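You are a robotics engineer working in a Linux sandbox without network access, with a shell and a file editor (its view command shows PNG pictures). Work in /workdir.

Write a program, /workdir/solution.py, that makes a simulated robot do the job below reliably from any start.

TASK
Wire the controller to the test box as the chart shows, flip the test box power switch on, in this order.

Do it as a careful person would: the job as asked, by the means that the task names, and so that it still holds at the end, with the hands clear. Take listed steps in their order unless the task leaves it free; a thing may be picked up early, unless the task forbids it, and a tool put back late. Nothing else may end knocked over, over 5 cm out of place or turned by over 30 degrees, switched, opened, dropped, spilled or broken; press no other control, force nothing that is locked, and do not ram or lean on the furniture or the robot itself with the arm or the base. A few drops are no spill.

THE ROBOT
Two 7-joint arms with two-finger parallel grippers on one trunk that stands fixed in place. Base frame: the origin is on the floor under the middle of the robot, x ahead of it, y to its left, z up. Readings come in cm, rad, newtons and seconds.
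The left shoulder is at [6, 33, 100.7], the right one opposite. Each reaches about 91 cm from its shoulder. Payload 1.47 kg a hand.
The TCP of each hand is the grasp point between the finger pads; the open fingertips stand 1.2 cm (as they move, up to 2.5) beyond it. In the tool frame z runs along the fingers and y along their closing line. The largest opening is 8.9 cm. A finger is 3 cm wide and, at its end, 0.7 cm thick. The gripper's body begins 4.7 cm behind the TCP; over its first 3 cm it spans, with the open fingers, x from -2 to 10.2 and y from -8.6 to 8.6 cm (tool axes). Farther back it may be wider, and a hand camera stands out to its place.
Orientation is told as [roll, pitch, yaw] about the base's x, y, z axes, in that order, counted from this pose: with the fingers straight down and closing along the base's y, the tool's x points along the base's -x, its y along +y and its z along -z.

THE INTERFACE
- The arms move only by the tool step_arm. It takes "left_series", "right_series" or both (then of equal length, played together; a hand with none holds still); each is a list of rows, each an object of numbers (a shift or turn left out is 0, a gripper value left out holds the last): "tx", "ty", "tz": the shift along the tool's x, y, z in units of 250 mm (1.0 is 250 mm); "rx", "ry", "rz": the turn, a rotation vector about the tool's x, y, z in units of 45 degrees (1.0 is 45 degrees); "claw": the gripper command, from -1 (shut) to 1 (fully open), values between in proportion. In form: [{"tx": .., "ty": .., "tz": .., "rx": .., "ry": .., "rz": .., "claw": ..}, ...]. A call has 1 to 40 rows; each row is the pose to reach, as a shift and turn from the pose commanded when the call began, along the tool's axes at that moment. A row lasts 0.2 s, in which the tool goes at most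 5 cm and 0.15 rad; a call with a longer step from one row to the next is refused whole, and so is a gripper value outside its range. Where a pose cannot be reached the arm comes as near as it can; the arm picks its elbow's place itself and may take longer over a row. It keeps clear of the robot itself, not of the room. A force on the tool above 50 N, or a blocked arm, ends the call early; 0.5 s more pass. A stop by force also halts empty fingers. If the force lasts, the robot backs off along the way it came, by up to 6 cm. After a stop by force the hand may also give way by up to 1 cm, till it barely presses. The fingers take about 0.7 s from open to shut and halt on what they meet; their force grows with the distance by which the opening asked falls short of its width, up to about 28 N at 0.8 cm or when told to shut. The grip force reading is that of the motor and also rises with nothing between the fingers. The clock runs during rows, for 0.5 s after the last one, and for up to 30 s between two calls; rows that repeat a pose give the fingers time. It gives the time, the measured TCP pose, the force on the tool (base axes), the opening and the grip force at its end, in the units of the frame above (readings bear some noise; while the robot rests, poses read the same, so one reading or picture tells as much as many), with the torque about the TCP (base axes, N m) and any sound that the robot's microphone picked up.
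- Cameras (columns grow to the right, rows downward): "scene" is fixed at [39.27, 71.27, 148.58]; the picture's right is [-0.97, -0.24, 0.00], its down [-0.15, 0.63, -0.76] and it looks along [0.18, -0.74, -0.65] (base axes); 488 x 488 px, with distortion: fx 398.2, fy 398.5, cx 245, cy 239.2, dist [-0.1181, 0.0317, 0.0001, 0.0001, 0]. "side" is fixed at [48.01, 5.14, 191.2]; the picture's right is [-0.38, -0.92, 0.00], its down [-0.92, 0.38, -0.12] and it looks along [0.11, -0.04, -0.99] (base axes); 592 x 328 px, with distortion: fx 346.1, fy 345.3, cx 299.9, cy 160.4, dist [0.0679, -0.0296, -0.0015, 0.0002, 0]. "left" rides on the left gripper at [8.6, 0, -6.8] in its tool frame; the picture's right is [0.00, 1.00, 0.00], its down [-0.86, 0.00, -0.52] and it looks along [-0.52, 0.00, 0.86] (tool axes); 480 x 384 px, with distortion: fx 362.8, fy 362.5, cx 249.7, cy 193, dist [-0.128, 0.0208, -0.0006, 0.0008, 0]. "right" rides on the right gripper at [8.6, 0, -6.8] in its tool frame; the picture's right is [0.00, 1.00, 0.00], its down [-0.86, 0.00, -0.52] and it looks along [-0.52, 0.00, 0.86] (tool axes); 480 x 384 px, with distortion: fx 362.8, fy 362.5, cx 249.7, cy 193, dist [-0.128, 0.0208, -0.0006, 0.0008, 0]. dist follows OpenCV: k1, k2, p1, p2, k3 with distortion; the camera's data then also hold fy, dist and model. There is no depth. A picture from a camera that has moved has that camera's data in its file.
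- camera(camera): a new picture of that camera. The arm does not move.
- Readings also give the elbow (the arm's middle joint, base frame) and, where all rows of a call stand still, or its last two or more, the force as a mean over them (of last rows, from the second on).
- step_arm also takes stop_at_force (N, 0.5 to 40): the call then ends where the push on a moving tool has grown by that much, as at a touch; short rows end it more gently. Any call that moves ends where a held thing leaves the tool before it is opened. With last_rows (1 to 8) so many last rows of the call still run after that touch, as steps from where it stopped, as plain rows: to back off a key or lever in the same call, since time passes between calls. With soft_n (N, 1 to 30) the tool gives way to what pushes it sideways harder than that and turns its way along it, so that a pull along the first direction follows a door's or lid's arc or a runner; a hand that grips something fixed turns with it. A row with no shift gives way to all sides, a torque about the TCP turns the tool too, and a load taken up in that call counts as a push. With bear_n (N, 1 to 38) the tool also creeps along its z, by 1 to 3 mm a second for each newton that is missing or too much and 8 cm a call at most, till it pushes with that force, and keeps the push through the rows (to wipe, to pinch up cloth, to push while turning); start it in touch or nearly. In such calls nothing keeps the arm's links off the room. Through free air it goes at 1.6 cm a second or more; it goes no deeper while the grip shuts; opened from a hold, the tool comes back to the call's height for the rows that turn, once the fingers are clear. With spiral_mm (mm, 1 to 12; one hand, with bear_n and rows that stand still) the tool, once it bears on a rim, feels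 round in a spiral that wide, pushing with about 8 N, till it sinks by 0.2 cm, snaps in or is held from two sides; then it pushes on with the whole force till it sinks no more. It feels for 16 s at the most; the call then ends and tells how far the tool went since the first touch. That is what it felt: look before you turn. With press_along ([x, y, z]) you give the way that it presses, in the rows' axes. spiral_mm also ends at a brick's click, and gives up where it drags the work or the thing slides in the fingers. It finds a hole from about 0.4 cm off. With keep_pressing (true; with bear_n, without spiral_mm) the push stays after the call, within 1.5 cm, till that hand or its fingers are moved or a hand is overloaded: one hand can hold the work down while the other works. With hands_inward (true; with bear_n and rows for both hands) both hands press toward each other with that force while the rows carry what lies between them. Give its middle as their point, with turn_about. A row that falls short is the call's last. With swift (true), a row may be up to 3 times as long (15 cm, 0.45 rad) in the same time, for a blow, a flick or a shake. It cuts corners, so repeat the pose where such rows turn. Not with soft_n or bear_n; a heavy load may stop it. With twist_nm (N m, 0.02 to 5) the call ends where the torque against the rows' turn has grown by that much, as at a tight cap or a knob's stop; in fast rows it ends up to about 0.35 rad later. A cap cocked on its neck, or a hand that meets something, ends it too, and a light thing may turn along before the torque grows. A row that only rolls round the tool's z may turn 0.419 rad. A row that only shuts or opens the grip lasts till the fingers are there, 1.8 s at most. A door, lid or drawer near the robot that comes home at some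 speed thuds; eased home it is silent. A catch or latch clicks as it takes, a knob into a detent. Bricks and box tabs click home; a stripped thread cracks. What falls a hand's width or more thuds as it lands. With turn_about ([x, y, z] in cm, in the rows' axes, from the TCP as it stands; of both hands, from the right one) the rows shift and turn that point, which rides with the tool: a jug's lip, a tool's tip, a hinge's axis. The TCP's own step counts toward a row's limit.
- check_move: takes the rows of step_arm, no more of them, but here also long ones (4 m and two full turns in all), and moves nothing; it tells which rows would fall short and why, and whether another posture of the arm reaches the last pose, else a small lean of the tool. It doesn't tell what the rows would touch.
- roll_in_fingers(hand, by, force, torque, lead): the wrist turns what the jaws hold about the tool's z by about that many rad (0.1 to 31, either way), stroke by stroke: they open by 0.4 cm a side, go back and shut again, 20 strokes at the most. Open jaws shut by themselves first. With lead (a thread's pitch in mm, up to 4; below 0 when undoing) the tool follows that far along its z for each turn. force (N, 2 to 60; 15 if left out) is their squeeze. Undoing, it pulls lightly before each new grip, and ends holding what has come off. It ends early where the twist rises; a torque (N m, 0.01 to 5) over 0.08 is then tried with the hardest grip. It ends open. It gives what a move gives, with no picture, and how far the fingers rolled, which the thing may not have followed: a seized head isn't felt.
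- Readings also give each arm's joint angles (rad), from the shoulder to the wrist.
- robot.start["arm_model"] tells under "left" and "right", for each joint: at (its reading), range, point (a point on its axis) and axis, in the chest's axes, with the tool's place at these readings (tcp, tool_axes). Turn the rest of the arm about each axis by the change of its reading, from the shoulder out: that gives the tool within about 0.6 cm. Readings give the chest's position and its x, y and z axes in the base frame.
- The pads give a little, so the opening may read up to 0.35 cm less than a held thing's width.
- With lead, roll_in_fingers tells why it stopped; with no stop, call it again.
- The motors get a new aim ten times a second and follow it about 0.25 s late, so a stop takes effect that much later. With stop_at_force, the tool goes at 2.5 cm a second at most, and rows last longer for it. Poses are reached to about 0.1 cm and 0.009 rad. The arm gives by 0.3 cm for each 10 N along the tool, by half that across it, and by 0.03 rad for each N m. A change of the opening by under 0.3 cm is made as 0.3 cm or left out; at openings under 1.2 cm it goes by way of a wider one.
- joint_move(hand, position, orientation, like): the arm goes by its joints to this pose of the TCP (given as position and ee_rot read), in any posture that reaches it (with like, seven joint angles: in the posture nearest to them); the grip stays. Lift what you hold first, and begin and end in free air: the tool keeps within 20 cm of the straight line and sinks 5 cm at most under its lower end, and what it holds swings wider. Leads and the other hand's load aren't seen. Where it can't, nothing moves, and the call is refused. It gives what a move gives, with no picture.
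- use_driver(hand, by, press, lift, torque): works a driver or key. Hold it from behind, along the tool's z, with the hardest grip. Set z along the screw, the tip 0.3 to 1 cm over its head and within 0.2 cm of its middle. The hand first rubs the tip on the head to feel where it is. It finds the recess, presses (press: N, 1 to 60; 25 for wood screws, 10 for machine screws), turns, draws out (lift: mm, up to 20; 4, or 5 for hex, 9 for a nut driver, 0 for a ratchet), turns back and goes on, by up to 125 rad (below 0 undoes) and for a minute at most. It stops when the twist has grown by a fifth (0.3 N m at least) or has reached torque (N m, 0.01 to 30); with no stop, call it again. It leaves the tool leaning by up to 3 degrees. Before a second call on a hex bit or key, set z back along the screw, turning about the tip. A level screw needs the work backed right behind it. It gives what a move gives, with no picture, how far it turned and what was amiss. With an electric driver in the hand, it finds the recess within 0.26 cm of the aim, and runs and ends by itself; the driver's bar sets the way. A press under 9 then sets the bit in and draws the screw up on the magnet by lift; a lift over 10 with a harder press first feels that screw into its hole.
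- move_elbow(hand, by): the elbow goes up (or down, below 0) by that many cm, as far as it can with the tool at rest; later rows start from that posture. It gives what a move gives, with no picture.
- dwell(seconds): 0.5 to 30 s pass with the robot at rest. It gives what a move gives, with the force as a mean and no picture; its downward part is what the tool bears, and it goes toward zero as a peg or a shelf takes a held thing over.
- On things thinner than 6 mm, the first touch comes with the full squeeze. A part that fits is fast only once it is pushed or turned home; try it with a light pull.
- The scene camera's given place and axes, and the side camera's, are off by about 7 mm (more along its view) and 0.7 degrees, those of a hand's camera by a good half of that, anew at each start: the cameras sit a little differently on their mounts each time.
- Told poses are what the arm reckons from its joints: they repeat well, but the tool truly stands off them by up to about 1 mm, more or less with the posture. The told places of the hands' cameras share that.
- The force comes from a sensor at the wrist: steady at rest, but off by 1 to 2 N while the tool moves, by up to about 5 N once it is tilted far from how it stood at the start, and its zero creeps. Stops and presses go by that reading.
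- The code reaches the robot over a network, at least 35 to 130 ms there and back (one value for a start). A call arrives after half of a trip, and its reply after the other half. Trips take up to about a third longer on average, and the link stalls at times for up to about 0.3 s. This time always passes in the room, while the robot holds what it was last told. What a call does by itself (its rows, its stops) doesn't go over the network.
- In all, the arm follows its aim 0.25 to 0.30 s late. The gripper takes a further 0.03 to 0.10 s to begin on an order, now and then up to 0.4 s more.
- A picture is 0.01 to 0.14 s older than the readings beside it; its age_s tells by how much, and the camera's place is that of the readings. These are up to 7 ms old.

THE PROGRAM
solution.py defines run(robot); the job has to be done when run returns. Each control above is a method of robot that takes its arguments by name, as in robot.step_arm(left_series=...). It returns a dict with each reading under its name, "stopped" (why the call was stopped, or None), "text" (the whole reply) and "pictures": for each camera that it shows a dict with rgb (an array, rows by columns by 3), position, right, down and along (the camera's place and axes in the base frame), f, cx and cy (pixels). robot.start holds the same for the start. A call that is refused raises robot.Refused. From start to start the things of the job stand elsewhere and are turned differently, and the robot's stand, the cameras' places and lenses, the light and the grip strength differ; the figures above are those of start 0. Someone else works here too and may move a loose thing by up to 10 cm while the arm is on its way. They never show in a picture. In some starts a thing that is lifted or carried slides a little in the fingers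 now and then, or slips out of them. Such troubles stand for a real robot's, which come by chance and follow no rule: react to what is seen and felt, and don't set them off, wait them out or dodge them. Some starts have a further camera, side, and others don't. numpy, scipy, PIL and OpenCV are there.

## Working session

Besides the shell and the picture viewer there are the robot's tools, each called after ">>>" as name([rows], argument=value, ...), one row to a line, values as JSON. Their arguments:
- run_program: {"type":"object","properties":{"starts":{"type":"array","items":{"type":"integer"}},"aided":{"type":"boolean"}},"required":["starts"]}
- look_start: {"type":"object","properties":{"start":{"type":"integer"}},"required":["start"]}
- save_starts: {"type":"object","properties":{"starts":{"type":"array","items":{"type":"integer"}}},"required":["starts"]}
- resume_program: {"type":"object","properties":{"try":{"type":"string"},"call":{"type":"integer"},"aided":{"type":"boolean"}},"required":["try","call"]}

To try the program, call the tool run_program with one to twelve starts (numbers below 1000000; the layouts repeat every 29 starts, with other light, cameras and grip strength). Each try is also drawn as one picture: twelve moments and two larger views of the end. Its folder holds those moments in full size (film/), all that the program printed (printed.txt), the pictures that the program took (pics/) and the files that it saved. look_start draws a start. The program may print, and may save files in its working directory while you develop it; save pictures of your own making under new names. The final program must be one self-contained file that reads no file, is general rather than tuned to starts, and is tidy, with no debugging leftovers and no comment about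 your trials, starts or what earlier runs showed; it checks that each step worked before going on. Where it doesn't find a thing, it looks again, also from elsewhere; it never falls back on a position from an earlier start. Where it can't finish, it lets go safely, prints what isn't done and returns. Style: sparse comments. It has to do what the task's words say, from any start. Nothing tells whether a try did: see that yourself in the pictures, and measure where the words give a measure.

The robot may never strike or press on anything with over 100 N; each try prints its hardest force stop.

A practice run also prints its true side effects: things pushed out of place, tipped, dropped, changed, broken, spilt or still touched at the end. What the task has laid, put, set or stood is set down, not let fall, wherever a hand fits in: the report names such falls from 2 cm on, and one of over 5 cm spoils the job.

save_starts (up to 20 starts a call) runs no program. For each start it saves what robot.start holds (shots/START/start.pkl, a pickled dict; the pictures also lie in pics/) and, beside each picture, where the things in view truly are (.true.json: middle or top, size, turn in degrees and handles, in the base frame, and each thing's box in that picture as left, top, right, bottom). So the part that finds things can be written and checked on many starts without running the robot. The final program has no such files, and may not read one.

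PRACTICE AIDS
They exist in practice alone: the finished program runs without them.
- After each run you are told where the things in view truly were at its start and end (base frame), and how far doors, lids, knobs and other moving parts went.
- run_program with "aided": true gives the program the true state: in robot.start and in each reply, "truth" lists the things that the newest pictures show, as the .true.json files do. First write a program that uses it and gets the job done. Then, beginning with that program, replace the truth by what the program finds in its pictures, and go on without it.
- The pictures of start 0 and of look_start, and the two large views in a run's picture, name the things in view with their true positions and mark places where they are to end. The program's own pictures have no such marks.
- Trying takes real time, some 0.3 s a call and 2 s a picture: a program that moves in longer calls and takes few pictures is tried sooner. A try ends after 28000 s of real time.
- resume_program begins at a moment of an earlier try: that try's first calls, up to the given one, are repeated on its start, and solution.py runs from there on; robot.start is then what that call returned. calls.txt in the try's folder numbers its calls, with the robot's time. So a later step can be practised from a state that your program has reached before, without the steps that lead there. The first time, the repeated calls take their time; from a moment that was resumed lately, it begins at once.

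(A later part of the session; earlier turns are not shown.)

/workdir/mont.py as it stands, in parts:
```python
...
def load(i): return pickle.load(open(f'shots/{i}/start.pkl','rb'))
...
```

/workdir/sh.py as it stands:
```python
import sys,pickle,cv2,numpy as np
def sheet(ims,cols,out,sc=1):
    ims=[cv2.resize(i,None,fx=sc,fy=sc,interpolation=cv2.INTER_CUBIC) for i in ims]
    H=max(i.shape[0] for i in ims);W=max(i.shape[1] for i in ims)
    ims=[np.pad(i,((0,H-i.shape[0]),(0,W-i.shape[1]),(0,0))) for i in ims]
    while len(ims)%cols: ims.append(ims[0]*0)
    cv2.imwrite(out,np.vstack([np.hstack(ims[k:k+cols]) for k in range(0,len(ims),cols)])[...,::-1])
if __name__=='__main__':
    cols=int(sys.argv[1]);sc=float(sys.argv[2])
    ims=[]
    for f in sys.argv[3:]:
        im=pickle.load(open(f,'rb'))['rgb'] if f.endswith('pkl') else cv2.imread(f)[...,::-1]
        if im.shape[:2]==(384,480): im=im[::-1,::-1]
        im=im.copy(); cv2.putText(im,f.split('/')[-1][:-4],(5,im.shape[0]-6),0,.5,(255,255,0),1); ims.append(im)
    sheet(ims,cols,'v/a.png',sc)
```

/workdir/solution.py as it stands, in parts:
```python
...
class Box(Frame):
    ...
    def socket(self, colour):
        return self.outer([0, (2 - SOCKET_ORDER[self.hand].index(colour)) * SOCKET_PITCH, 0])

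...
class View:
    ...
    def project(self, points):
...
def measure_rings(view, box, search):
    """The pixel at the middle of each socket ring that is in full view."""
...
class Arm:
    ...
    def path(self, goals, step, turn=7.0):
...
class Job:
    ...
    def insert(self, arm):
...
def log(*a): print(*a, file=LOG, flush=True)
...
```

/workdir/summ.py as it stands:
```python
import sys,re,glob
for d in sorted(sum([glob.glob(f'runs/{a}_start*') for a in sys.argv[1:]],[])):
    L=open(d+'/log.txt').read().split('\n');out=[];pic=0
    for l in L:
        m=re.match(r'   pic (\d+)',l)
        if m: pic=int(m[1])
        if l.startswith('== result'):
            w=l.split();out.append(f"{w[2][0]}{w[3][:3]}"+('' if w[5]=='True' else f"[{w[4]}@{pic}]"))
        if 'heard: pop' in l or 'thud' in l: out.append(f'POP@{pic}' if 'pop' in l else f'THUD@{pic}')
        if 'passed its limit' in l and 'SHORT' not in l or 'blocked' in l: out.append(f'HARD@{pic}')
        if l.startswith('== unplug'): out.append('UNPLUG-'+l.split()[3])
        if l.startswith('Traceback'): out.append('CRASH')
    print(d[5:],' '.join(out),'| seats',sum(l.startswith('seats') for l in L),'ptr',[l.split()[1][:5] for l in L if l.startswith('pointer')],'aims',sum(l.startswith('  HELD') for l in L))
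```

```bash
cd /workdir && python3 summ.py 020 | cut -c1-900; grep "^BOX" runs/020_start84/log.txt; grep -n "^seats" runs/020_start{84,73,75,66}/log.txt | cut -c10-140
```

```text
020_start58 lgre[shift-pinch@18] rgre lblu rblu lyel ryel lbla rred lgre rbla lred | seats 2 ptr ['44.61', '-44.0'] aims 10
020_start59 lblu rred[shift-pinch@23] lgre rgre[shift-pinch@32] lyel ryel lred rblu lbla rgre rred rbla | seats 2 ptr ['45.38', '-44.6'] aims 10
020_start64 lgre[shift-pinch@18] ryel lblu rgre lyel rblu lbla rbla lgre rred lred | seats 2 ptr ['45.09', '-44.7'] aims 10
020_start66 lgre[shift-pinch@18] rgre[shift-plug@22] lred rred[shift-pinch@31] lblu rbla[shift-pinch@40] lgre ryel lyel rblu lbla rgre rbla rred | seats 2 ptr ['46.18', '-42.1'] aims 10
020_start68 lgre[shift-pinch@18] ryel[shift-pinch@22] lgre rgre lblu rblu lyel ryel lbla rbla lred rred | seats 2 ptr ['46.0', '-45.3'] aims 10
020_start69 lyel[shift-pinch@18] rgre[shift-pinch@22] lgre ryel[shift-pinch@31] lblu rblu lyel ryel lbla rgre lred rred rbla | seats 2 ptr ['44.36', '-45.0'] aims 10
020_start70 lgre[shift-pinch@18] rbla[shift-plug@22] lgre[shift-plug@26] ryel[shift-pinch@30] lyel[shift-pinch@34] rgre[shift-pinch@38] lblu rblu lyel rred lbla ryel lgre[plug@72] rgre lred rbla lgre | seats 2 ptr ['45.57', '-45.0'] aims 10
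020_start71 lgre rred[shift-pinch@23] lyel rgre lblu ryel lbla rblu lred rbla[plug@61] rred rbla | seats 2 ptr ['44.44', '-45.0'] aims 10
020_start73 lgre[shift-pinch@18] rgre[shift-pinch@22] lyel[plug@29] rbla lyel[None@36] ryel lyel[None@43] rred lyel[None@50] rblu lyel[None@57] rgre lyel[None@64] lyel[None@66] lyel[None@68] lblu lred[plug@78] lbla lgre lred UNPLUG-yellow | seats 20 ptr [] aims 11
020_start75 lgre[shift-pinch@18] rgre[shift-pinch@22] lblu ryel lyel rblu lbla[shift-drag@52] rred lbla rbla lgre rgre lred | seats 2 ptr ['44.75', '-45.0'] aims 12
020_start77 lbla[shift-pinch@18] rblu lblu ryel lgre rgre lbla rred lyel[shift-pinch@57] rbla lyel lred | seats 2 ptr ['41.25', '-46.6'] aims 10
020_start84 lgre[shift-pinch@18] HARD@20 rred[None@21] lblu rgre[shift-pinch@30] lyel rred[None@38] lred rbla[shift-pinch@47] lbla rred[None@55] lgre rred[None@63] rred[None@66] ryel[plug@72] rgre rblu rbla rred[shift-drag@91] rred[None@94] rred[None@97] rred[None@100] ryel[None@105] ryel[None@110] ryel[None@115] ryel[plug@123] ryel[shift-drag@129] ryel[None@132] ryel[None@134] ryel[None@137] UNPLUG-black UNPLUG-green UNPLUG-blue rgre[None@150] rblu[None@155] rblu[None@160] rgre[None@165] rgre[None@170] rblu[None@175] UNPLUG-black POP@187 UNPLUG-green POP@190 UNPLUG-blue rbla[shift-plug@197] rgre[None@200] rgre[None@203] rgre[None@206] rgre[None@209] rbla[plug@214] rbla[plug@227] rbla[shift-drag@231] rbla[None@234] rbla[plug@247] rbla[shift-drag@251] rbla[None@254] rbla[plug@267] rblu[None@272] rblu[None@277] rblu[None@282] rblu[None@287] UNPLUG-blue UNPLUG-blue | seats 20 ptr [] aims 22
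BOX left [65.9  15.09 78.31] 0.21 err [-0.1   0.09 -0.19] mount [0.11 0.16 0.77] [0.01 0.33 0.18] [5, 3, 4, 5, 5, 5, 5] 0.2 0.2 0.2 0.4 0.5 0.1 0.2
BOX right [ 65.99 -15.04  78.54] -0.48 err [-0.01 -0.04  0.04] mount [0.17 0.08 0.03] [-0.01 -0.09  0.07] [5, 5, 5, 5, 5, 5, 5] 0.5 1.5 1.9 1.8 0.8 0.6 0.9
start84/log.txt:798:seats left [0.99 0.01] [0.94 0.1 ] [0.92 0.05] [0.96 0.07] [0.97 0.07]
start84/log.txt:802:seats right [0.   0.62] [0.96 0.41] [0.   0.62] [0.98 0.44] [0.96 0.42]
start84/log.txt:805:seats right [0.   0.62] [0.97 0.32] [0.   0.62] [0.98 0.44] [0.96 0.42]
start84/log.txt:808:seats right [0.   0.62] [0.98 0.37] [0.02 0.62] [0.98 0.44] [0.98 0.4 ]
start84/log.txt:811:seats right [ 0.19 -0.33] [0.99 1.07] [ 0.18 -0.25] [0.98 0.44] [0.99 0.85]
start84/log.txt:1047:seats left [ 0.99 -0.  ] [0.91 0.12] [0.93 0.1 ] [0.96 0.1 ] [0.98 0.07]
start84/log.txt:1051:seats right [0.   0.62] [0.97 0.44] [0.   0.62] [0.98 0.47] [0.95 0.45]
start84/log.txt:1054:seats right [0.   0.62] [0.97 0.44] [0.   0.62] [0.98 0.47] [0.95 0.45]
start84/log.txt:1057:seats right [0.   0.62] [0.98 0.4 ] [ 0.03 -0.4 ] [0.98 0.47] [0.95 0.45]
start84/log.txt:1060:seats right [ 0.2  -0.31] [0.98 0.4 ] [ 0.18 -0.25] [0.98 0.47] [0.98 0.97]
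start84/log.txt:1682:seats left [0.98 0.01] [0.91 0.1 ] [0.91 0.11] [0.94 0.09] [0.96 0.06]
start84/log.txt:1686:seats right [0.   0.62] [0.01 0.82] [0.   0.62] [0.   0.61] [0.95 0.5 ]
start84/log.txt:1689:seats right [0.   0.62] [0.01 0.82] [0.   0.62] [0.17 1.65] [0.95 0.5 ]
start84/log.txt:1692:seats right [0.01 0.62] [0.01 0.82] [ 0.07 -0.4 ] [0.17 1.65] [0.96 0.47]
start84/log.txt:1695:seats right [ 0.21 -0.27] [ 0.16 -0.15] [ 0.2  -0.36] [ 0.26 -0.32] [0.99 1.07]
start84/log.txt:1709:seats left [ 0.99 -0.03] [0.91 0.07] [0.93 0.05] [0.95 0.05] [ 0.97 -0.  ]
start84/log.txt:1713:seats right [0.   0.62] [0.   0.82] [0.01 0.62] [0.  0.6] [0.95 0.52]
start84/log.txt:1716:seats right [0.   0.62] [0.   0.82] [0.01 0.62] [0.16 1.65] [0.95 0.52]
start84/log.txt:1719:seats right [0.   0.62] [0.   0.82] [ 0.06 -0.4 ] [0.16 1.65] [0.95 0.52]
start84/log.txt:1722:seats right [ 0.21 -0.25] [ 0.12 -0.15] [ 0.2  -0.32] [ 0.25 -0.32] [0.97 1.15]
start73/log.txt:535:seats left [0.99 0.02] [0.82 0.04] [0.86 1.17] [0.92 0.1 ] [0.95 0.05]
start73/log.txt:538:seats left [0.99 0.02] [0.89 0.11] [0.86 1.17] [0.95 0.1 ] [0.95 0.05]
start73/log.txt:541:seats left [0.99 0.02] [0.89 0.11] [0.86 1.17] [0.95 0.05] [ 0.97 -0.  ]
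start73/log.txt:544:seats left [0.99 0.02] [0.89 0.11] [0.95 1.32] [ 0.97 -0.1 ] [0.99 0.01]
start73/log.txt:564:seats right [ 0.96 -0.04] [ 0.99 -0.01] [0.95 0.02] [0.95 0.05] [ 0.93 -0.  ]
start73/log.txt:570:seats left [0.98 0.02] [0.89 0.05] [0.   0.62] [0.93 0.12] [0.96 0.07]
start73/log.txt:573:seats left [0.98 0.02] [0.9  0.07] [0.   0.62] [0.95 0.07] [0.96 0.07]
start73/log.txt:576:seats left [0.99 0.01] [0.92 0.05] [0.   0.62] [0.95 0.07] [0.96 0.07]
start73/log.txt:579:seats left [0.99 0.01] [0.92 0.05] [ 0.17 -0.38] [ 0.98 -0.03] [0.99 0.05]
start73/log.txt:583:seats right [ 0.97 -0.02] [0.99 0.  ] [ 0.95 -0.  ] [ 0.95 -0.  ] [ 0.95 -0.  ]
start73/log.txt:589:seats left [0.99 0.02] [0.86 0.05] [0.   0.62] [0.94 0.11] [0.96 0.05]
start73/log.txt:592:seats left [0.99 0.02] [0.9  0.06] [0.   0.62] [0.95 0.05] [0.96 0.05]
start73/log.txt:595:seats left [0.99 0.01] [0.91 0.05] [0.   0.62] [0.95 0.05] [0.96 0.07]
start73/log.txt:598:seats left [0.99 0.01] [0.91 0.05] [ 0.18 -0.38] [ 0.98 -0.03] [1.   0.09]
start73/log.txt:602:seats right [ 0.97 -0.01] [ 0.99 -0.05] [0.95 0.02] [ 0.95 -0.  ] [0.94 0.02]
start73/log.txt:608:seats left [0.98 0.02] [0.88 0.02] [0.   0.62] [0.93 0.1 ] [0.96 0.07]
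start73/log.txt:611:seats left [0.98 0.02] [0.88 0.09] [0.   0.62] [0.94 0.07] [0.96 0.07]
start73/log.txt:614:seats left [ 0.99 -0.03] [0.91 0.05] [0.   0.62] [0.94 0.07] [0.96 0.07]
start73/log.txt:617:seats left [ 0.99 -0.03] [0.91 0.05] [ 0.18 -0.36] [ 0.97 -0.03] [0.99 0.1 ]
start73/log.txt:621:seats right [ 0.96 -0.03] [ 0.99 -0.  ] [0.96 0.07] [0.94 0.05] [ 0.95 -0.  ]
start75/log.txt:426:seats left [ 0.99 -0.06] [ 0.83 -0.05] [0.85 0.21] [ 0.97 -0.01] [ 0.95 -0.03]
start75/log.txt:430:seats right [ 0.97 -0.  ] [0.97 0.07] [0.95 0.05] [0.96 0.01] [0.97 0.05]
start66/log.txt:439:seats left [ 0.97 -0.04] [0.95 0.02] [0.83 0.03] [0.93 0.01] [ 0.94 -0.04]
start66/log.txt:443:seats right [0.95 0.02] [0.97 0.07] [0.95 0.15] [0.96 0.12] [0.9  0.11]
```

```bash
cd /workdir && f(){ sed -n "$2" runs/$1/log.txt | sed 's/ q \[[^]]*\]//; s/stopped in row/STOP/; s/the commanded.*//; s/(left hand)//; s/(right hand)//; s/the force on the tool changed by as much as was asked/force/' | grep -v "^check\|JOINT_MOVE" | cut -c1-140; }; grep -n "== " runs/020_start84/log.txt | head -6; f 020_start84 '68,100p'; R=runs/020_start84; python3 sh.py 4 0.8 $R/x_019* $R/x_020* $R/x_021* $R/x_022* $R/x_03[78]* $R/x_071* $R/x_138*
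```

```text
45:== chosen left green ['green']
66:== result left green shift-pinch False
75:== chosen right red ['red', 'green']
89:== result right red None False
98:== chosen left blue []
119:== result left blue plug True
      r 92.2 [ 53.93 -27.67  99.66] [-89.8 -20.1  -0.1] [-0.2, -0.1, -0.2] 8.88
   pic 19 survey
  PLUG survey right red [ 57.03 -15.3 ] -73 1.09 err [ 0.13 -0.23 -0.01] (-163.0, 89)
  PLUG survey right yellow [ 54.38 -36.24] -90 1.05 err [-0.02 -0.09  0.09] (-179.0, 90)
  PLUG survey right green [ 61.87 -27.45] -82 1.08 err [ 0.01 -0.19  0.09] (-172.0, 90)
  PLUG survey right blue [ 48.85 -41.93] -86 1.07 err [-0.03 -0.08  0.09] (-175.0, 90)
== chosen right red ['red', 'green']
      r 94.9 [ 53.94 -27.56  99.68] [-73.1   2.1  -0.1] [-0.1, -0.2, 0.1] 8.88
      r 100.4 [ 56.76 -14.68  84.52] [-73.1   2.2  -0.1] [-0.1, 0.0, 0.1] 2.28
   pic 20 pick
  PLUG hover plug right red [ 56.74 -15.05] -73 1.1 err [-0.16  0.01 -0.01] (-163.0, 89)
grip plug [ 56.56 -14.44  77.02] [-73.17   2.     0.  ] 2.3 0.22
      r 101.5 [ 56.46 -14.45  81.99] [-73.1   1.7  -0.2] [-0.1, -0.1, 0.0] 2.28
      r 103.9 [ 56.52 -14.42  78.05] [-73.1   1.8  -0.1] [0.0, -0.1, 0.2] 2.28
      r 105.9 [ 56.54 -14.41  77.06] [-73.1   1.8  -0.2] [-0.1, -0.2, 0.0] 2.28
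      r 106.8 [ 56.63 -14.32  77.42] [-73.1   1.7   0. ] [-0.1, -0.3, 5.6] 0.0 STOP 1 : the force on the tool passed its limit at 50 N (the 
   pic 21 pick
      r 108.3 [ 56.59 -14.31  77.41] [-73.1   1.8  -0.2] [-0.2, -0.2, 0.0] 2.28
      r 110.3 [ 56.61 -14.4   84.66] [-73.1   1.7  -0.1] [-0.1, -0.1, 0.0] 2.28
== result right red None False
      r 112.3 [ 53.97 -27.68  99.77] [-89.9 -20.2   0.2] [0.0, -0.3, 0.0] 8.88
      l 113.3 [53.85 27.73 99.44] [ 90.  -19.7  -0.1] [0.1, -0.3, 0.3] 8.88
   pic 22 survey
  PLUG survey left red [53.39 45.9 ] 91 1.11 err [-0.12 -0.05 -0.14] (-179.0, 90)
  PLUG survey left black [54.63 36.21] 98 0.96 err [-0.12  0.05 -0.14] (-172.0, 90)
  PLUG survey left yellow [49.89 25.17] 101 1.01 err [ 0.03  0.11 -0.14] (-169.0, 90)
  PLUG survey left green [49.96 33.06] 94 1.07 err [-0.07  0.01 -0.14] (-176.0, 90)
  PLUG survey left blue [43.92 19.52] 94 1.07 err [-0.    0.06 -0.14] (-175.0, 90)
== chosen left blue []
      l 115.6 [53.88 27.76 99.52] [94.4  2.   0.1] [0.2, 0.1, 0.1] 8.88
```

View /workdir/v/a.png

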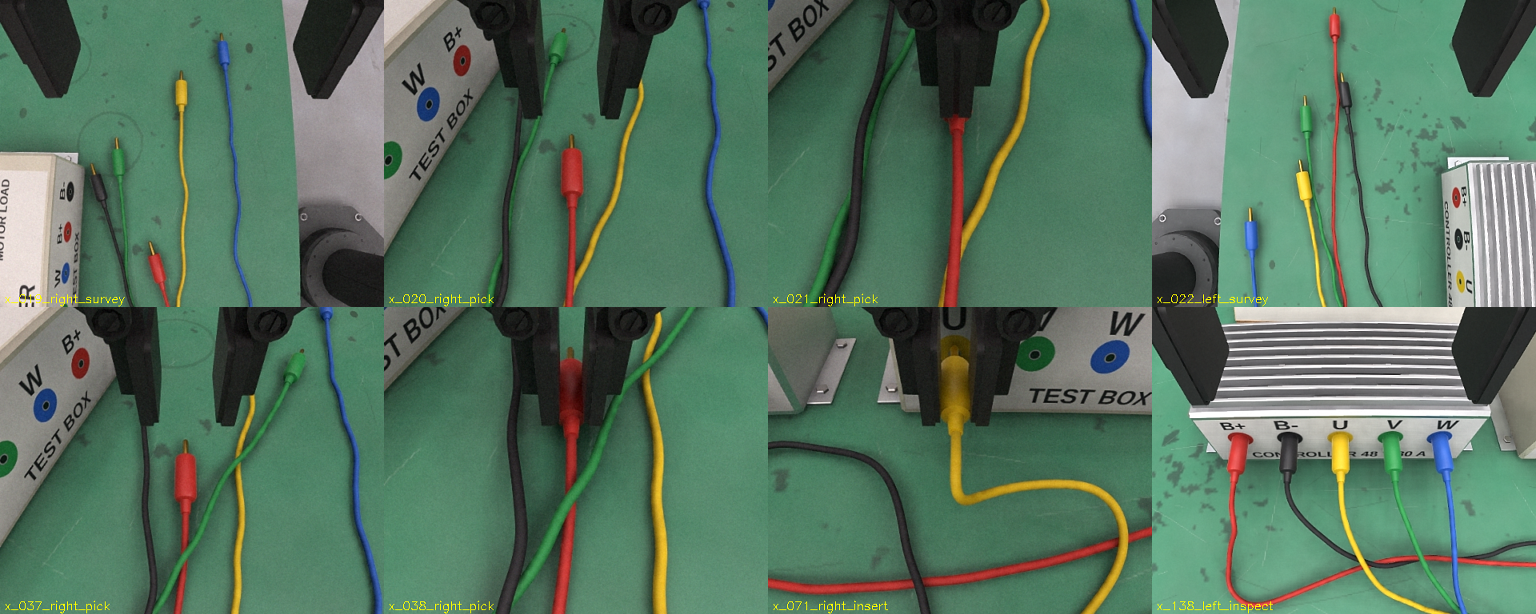

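```bash
cd /workdir && f(){ sed -n "$2" runs/$1/log.txt | sed 's/ q \[[^]]*\]//; s/stopped in row/STOP/; s/the commanded.*//; s/(left hand)//; s/(right hand)//; s/the force on the tool changed by as much as was asked/force/' | grep -v "^check\|JOINT_MOVE" | cut -c1-150; }; grep -h "^BOX" runs/01[467]*/log.txt runs/020*/log.txt | awk '{m=0; for(i=NF-6;i<=NF;i++) if($i+0>m) m=$i+0; print m}' | sort -n | tail -8 | tr '\n' ' '; echo; grep -h "^BOX" runs/01[467]*/log.txt runs/020*/log.txt | sed 's/.*err \[//; s/\].*//' | awk '{print $3}' | sort -n | awk '{a[NR]=$1} END{print a[1],a[int(NR*.1)],a[int(NR/2)],a[int(NR*.9)],a[NR-2],a[NR-1],a[NR]}'; f 020_start84 '20,36p'; grep -A14 "chosen right" runs/020_start84/log.txt | grep -A5 "^grip plug" | grep -v "^--" | awk '/^grip/{print; n=0; next} {n++; if(n==4) print}' | sed 's/ q \[[^]]*\]//' | cut -c1-110 | head -24; grep "HELD\|AIM" runs/020_start84/log.txt | sed -n '11,22p' | cut -c1-150
```

```text
1 1.1 1.2 1.3 1.4 1.7 1.8 1.9 
-0.35 -0.19 -0.08 0. 0.03 0.04 0.04
      r 30.2 [ 54.24 -13.08  95.02] [-10.2  15.    0.1] [-0.2, -0.2, 0.4] 8.88
   pic 8 calibrate
      r 32.7 [61.05 -8.32 90.09] [-55.1  19.9  -0.1] [0.1, -0.1, 0.3] 8.88
   pic 9 calibrate
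      r 35.5 [ 58.74 -17.6   88.36] [-25.   14.9  24.9] [-0.3, -0.4, 0.3] 8.88
   pic 10 calibrate
      r 38.4 [ 58.58 -14.7   85.98] [-5.2 35.   0.1] [0.0, -0.3, 0.6] 8.88
   pic 11 calibrate
      r 40.8 [ 60.41 -10.38  88.59] [  0.2  15.2 -22. ] [-0.3, -0.1, 0.4] 8.88
   pic 12 calibrate
      r 43.2 [ 63.42 -15.    92.66] [-0.1 -4.9 -0.1] [-0.2, -0.1, -0.2] 8.88
   pic 13 calibrate
      r 44.7 [ 63.77 -15.03  86.91] [-0.1  9.8  0.2] [-0.1, -0.1, 0.1] 8.88
   pic 14 calibrate
BOX right [ 65.99 -15.04  78.54] -0.48 err [-0.01 -0.04  0.04] mount [0.17 0.08 0.03] [-0.01 -0.09  0.07] [5, 5, 5, 5, 5, 5, 5] 0.5 1.5 1.9 1.8 0.8 0.
      r 46.5 [ 63.78 -15.07  92.01] [-0.2  9.8  0.2] [-0.2, -0.1, 0.1] 8.88
      r 49.5 [ 40.01 -42.05 103.96] [-29.9   0.1   0.1] [-0.3, -0.1, -0.4] 8.88
grip plug [ 56.56 -14.44  77.02] [-73.17   2.     0.  ] 2.3 0.22
      r 106.8 [ 56.63 -14.32  77.42] [-73.1   1.7   0. ] [-0.1, -0.3, 5.6] 0.0 stopped in row 1 (right hand): 
grip plug [ 56.51 -14.43  77.02] [-71.19   2.     0.  ] 2.3 1.78
      r 238.1 [ 56.55 -14.4   77.14] [-71.5   2.1   0. ] [-0.4, -0.5, 2.8] 1.08
grip plug [ 56.67 -14.36  77.02] [-72.69   2.     0.  ] 2.3 2.64
      r 374.7 [ 56.72 -14.43  77.17] [-72.6   1.8   0. ] [-0.3, -1.0, 3.7] 1.01
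grip plug [ 54.26 -34.57  76.84] [-90.76   2.     0.  ] 2.3 0.04
      r 484.5 [ 54.28 -34.58  76.87] [-90.6   2.3   0. ] [-0.2, 0.1, 0.4] 1.27
grip plug [ 49.17 -30.11  77.02] [-106.46    2.      0.  ] 2.3 0.54
      r 533.5 [ 49.11 -30.13  77.02] [-106.6    2.1   -0.1] [0.1, -0.1, 0.7] 1.27
grip plug [ 48.7  -40.55  76.84] [-85.12   2.     0.  ] 2.3 0.05
      r 580.2 [ 48.67 -40.56  76.81] [-85.2   2.    0. ] [-0.2, 0.0, 0.4] 1.27
grip plug [ 48.25 -20.06  76.84] [-73.64   2.     0.  ] 2.3 0.0
      r 623.6 [ 48.25 -20.06  76.84] [-73.7   1.9   0. ] [-0.2, -0.4, 0.6] 1.27
grip plug [ 53.64 -22.85  77.02] [-93.15   2.     0.  ] 2.3 4.81
      r 686.1 [ 54.03 -22.91  77.52] [-93.1   1.8   0.5] [3.2, -1.2, 9.9] 0.31
grip plug [ 53.5  -23.61  77.02] [-95.24   2.     0.  ] 2.3 6.25
      r 728.7 [ 53.76 -23.54  77.56] [-95.5   1.8   0.5] [1.7, -0.3, 8.6] 0.31
grip plug [61.86 -5.51 76.84] [-22.55   2.     0.  ] 2.3 1.2
      r 761.4 [61.99 -5.46 77.38] [-22.8   1.9  -0.2] [-0.4, -0.2, 0.9] 0.0 stopped in row 1 (right hand): the
grip plug [61.94 -5.21 76.84] [-23.49   2.     0.  ] 2.3 2.4
      r 798.0 [62.08 -5.14 77.32] [-23.4   2.1   0. ] [-0.5, 0.0, 0.7] 0.0 stopped in row 1 (right hand): the 
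grip plug [62.12 -5.36 76.84] [-24.06   2.     0.  ] 2.3 3.6
      r 833.4 [62.23 -5.34 77.12] [-24.2   2.    0.2] [-0.1, -0.3, 5.2] 0.96
  HELD yellow 0.72 was [-3.59  0.    2.32] 2.3 seen [-3.48  0.03  2.52] 5.4 err [-0.47  0.02 -0.16] tilt -3.1 90
  AIM tip [-0.61  0.05  0.01] true centre [-2.8  0.   0.2] (-90.0, 93)
  AIM tip [ 0.09 -0.02 -0.05] true centre [-2.3  0.4 -0.5] (-110.0, 101)
  HELD green 0.8 was [-3.56  0.    2.46] 2.1 seen [-3.57  0.04  2.5 ] 2.8 err [-0.35  0.04 -0.15] tilt -0.7 91
  AIM tip [-0.51 -0.01 -0.04] true centre [-2.8 -0.1  0.2] (7.0, 92)
  HELD blue 0.89 was [-3.6   0.    2.25] 2.0 seen [-3.53 -0.02  2.41] 4.3 err [-0.28  0.01 -0.11] tilt -2.3 90
  AIM tip [-0.5   0.03 -0.01] true centre [-2.9  0.   0.2] (-90.0, 92)
  HELD black 0.91 was [-3.61  0.    2.27] 1.9 seen [-3.69 -0.    2.47] 5.1 err [-0.1  -0.01 -0.09] tilt -3.0 91
  AIM tip [-0.5  -0.01 -0.05] true centre [-3.1  0.   0.2] (-87.0, 94)
  HELD yellow 0.75 was [-3.56  0.    2.24] 2.0 seen [-3.41 -0.01  2.5 ] 5.3 err [-0.52 -0.03 -0.02] tilt -3.2 90
  AIM tip [-0.66  0.09 -0.04] true centre [-2.8  0.1  0.1] (-164.0, 93)
  AIM tip [-0.16 -0.03 -0.03] true centre [-3.9  0.3 -3.8] (66.0, 90)
```

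```bash
cd /workdir && cat > tc.py <<'E'
import glob,re,pickle,numpy as np,os,sys
os.chdir('tmp'); sys.path.insert(0,'..')
from solution import *
os.chdir('..')
d=sys.argv[1];h=sys.argv[2]
for line in open(d+'/log.txt'):
    if line.startswith("BOX "+h):
        n = [float(x) for x in re.findall(r"-?\d+\.?\d*", line)]; box=Box(h,n[:3],n[3]); mount=np.r_[n[7:10],np.radians(n[10:13])]
ims=[]
for f in sorted(glob.glob(d+f'/x_*{h}_calibrate.pkl')):
    p=pickle.load(open(f,'rb'));v=View(p,mount);r=measure_rings(v,box,0.9)
    print(f[-24:-20],'age',p.get('age_s'),*[ (v.project(box.socket(c))-px).round(1) for c,px in r.items()])
print({k:p[k] for k in('f','fy','cx','cy','dist')})
E
python3 tc.py runs/020_start84 right; python3 tc.py runs/020_start84 left | tail -3
```

```text
_008 age 0.031 [0.3 0.3] [0.4 0.3] [0.4 0.4] [0.4 0.3] [0.3 0.5]
_009 age 0.024 [-1.4 -0.4] [-1.3 -0.8] [-1.2 -1.1] [-1.1 -1.3] [-1.  -1.2]
_010 age 0.019 [0.6 1. ] [0.8 1.1] [0.9 1.3] [0.8 1.5] [0.8 1.7]
_011 age 0.033 [ 0.7 -1.9] [ 0.8 -1.8] [ 0.7 -1.7] [ 0.5 -1.6] [ 0.  -1.4]
_012 age 0.016 [-0.8 -0.5] [-0.4 -0.6] [-0.3 -0.6] [-0.2 -0.7] [-0.2 -0.7]
_013 age 0.043 [-0.   0.6] [-0.1  0.3] [-0.1  0.2] [-0.2  0. ] [-0.3 -0. ]
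_014 age 0.019 [-0.1  0.9] [0.  0.8] [0.1 0.8] [0.1 0.7] [-0.1  0.7]
{'f': 362.8, 'fy': 362.5, 'cx': 249.7, 'cy': 193.0, 'dist': array([-0.13,  0.02, -0.  ,  0.  ,  0.  ])}
x_00 age 0.039 [-0.  -0.1] [ 0.1 -0.1] [0.1 0.1] [0.  0.1] [0.  0.1]
x_00 age 0.039 [-0.1 -0. ] [-0.1 -0. ] [-0.1  0. ] [-0.1 -0. ] [-0.1  0. ]
{'f': 362.8, 'fy': 362.5, 'cx': 249.7, 'cy': 193.0, 'dist': array([-0.13,  0.02, -0.  ,  0.  ,  0.  ])}
```

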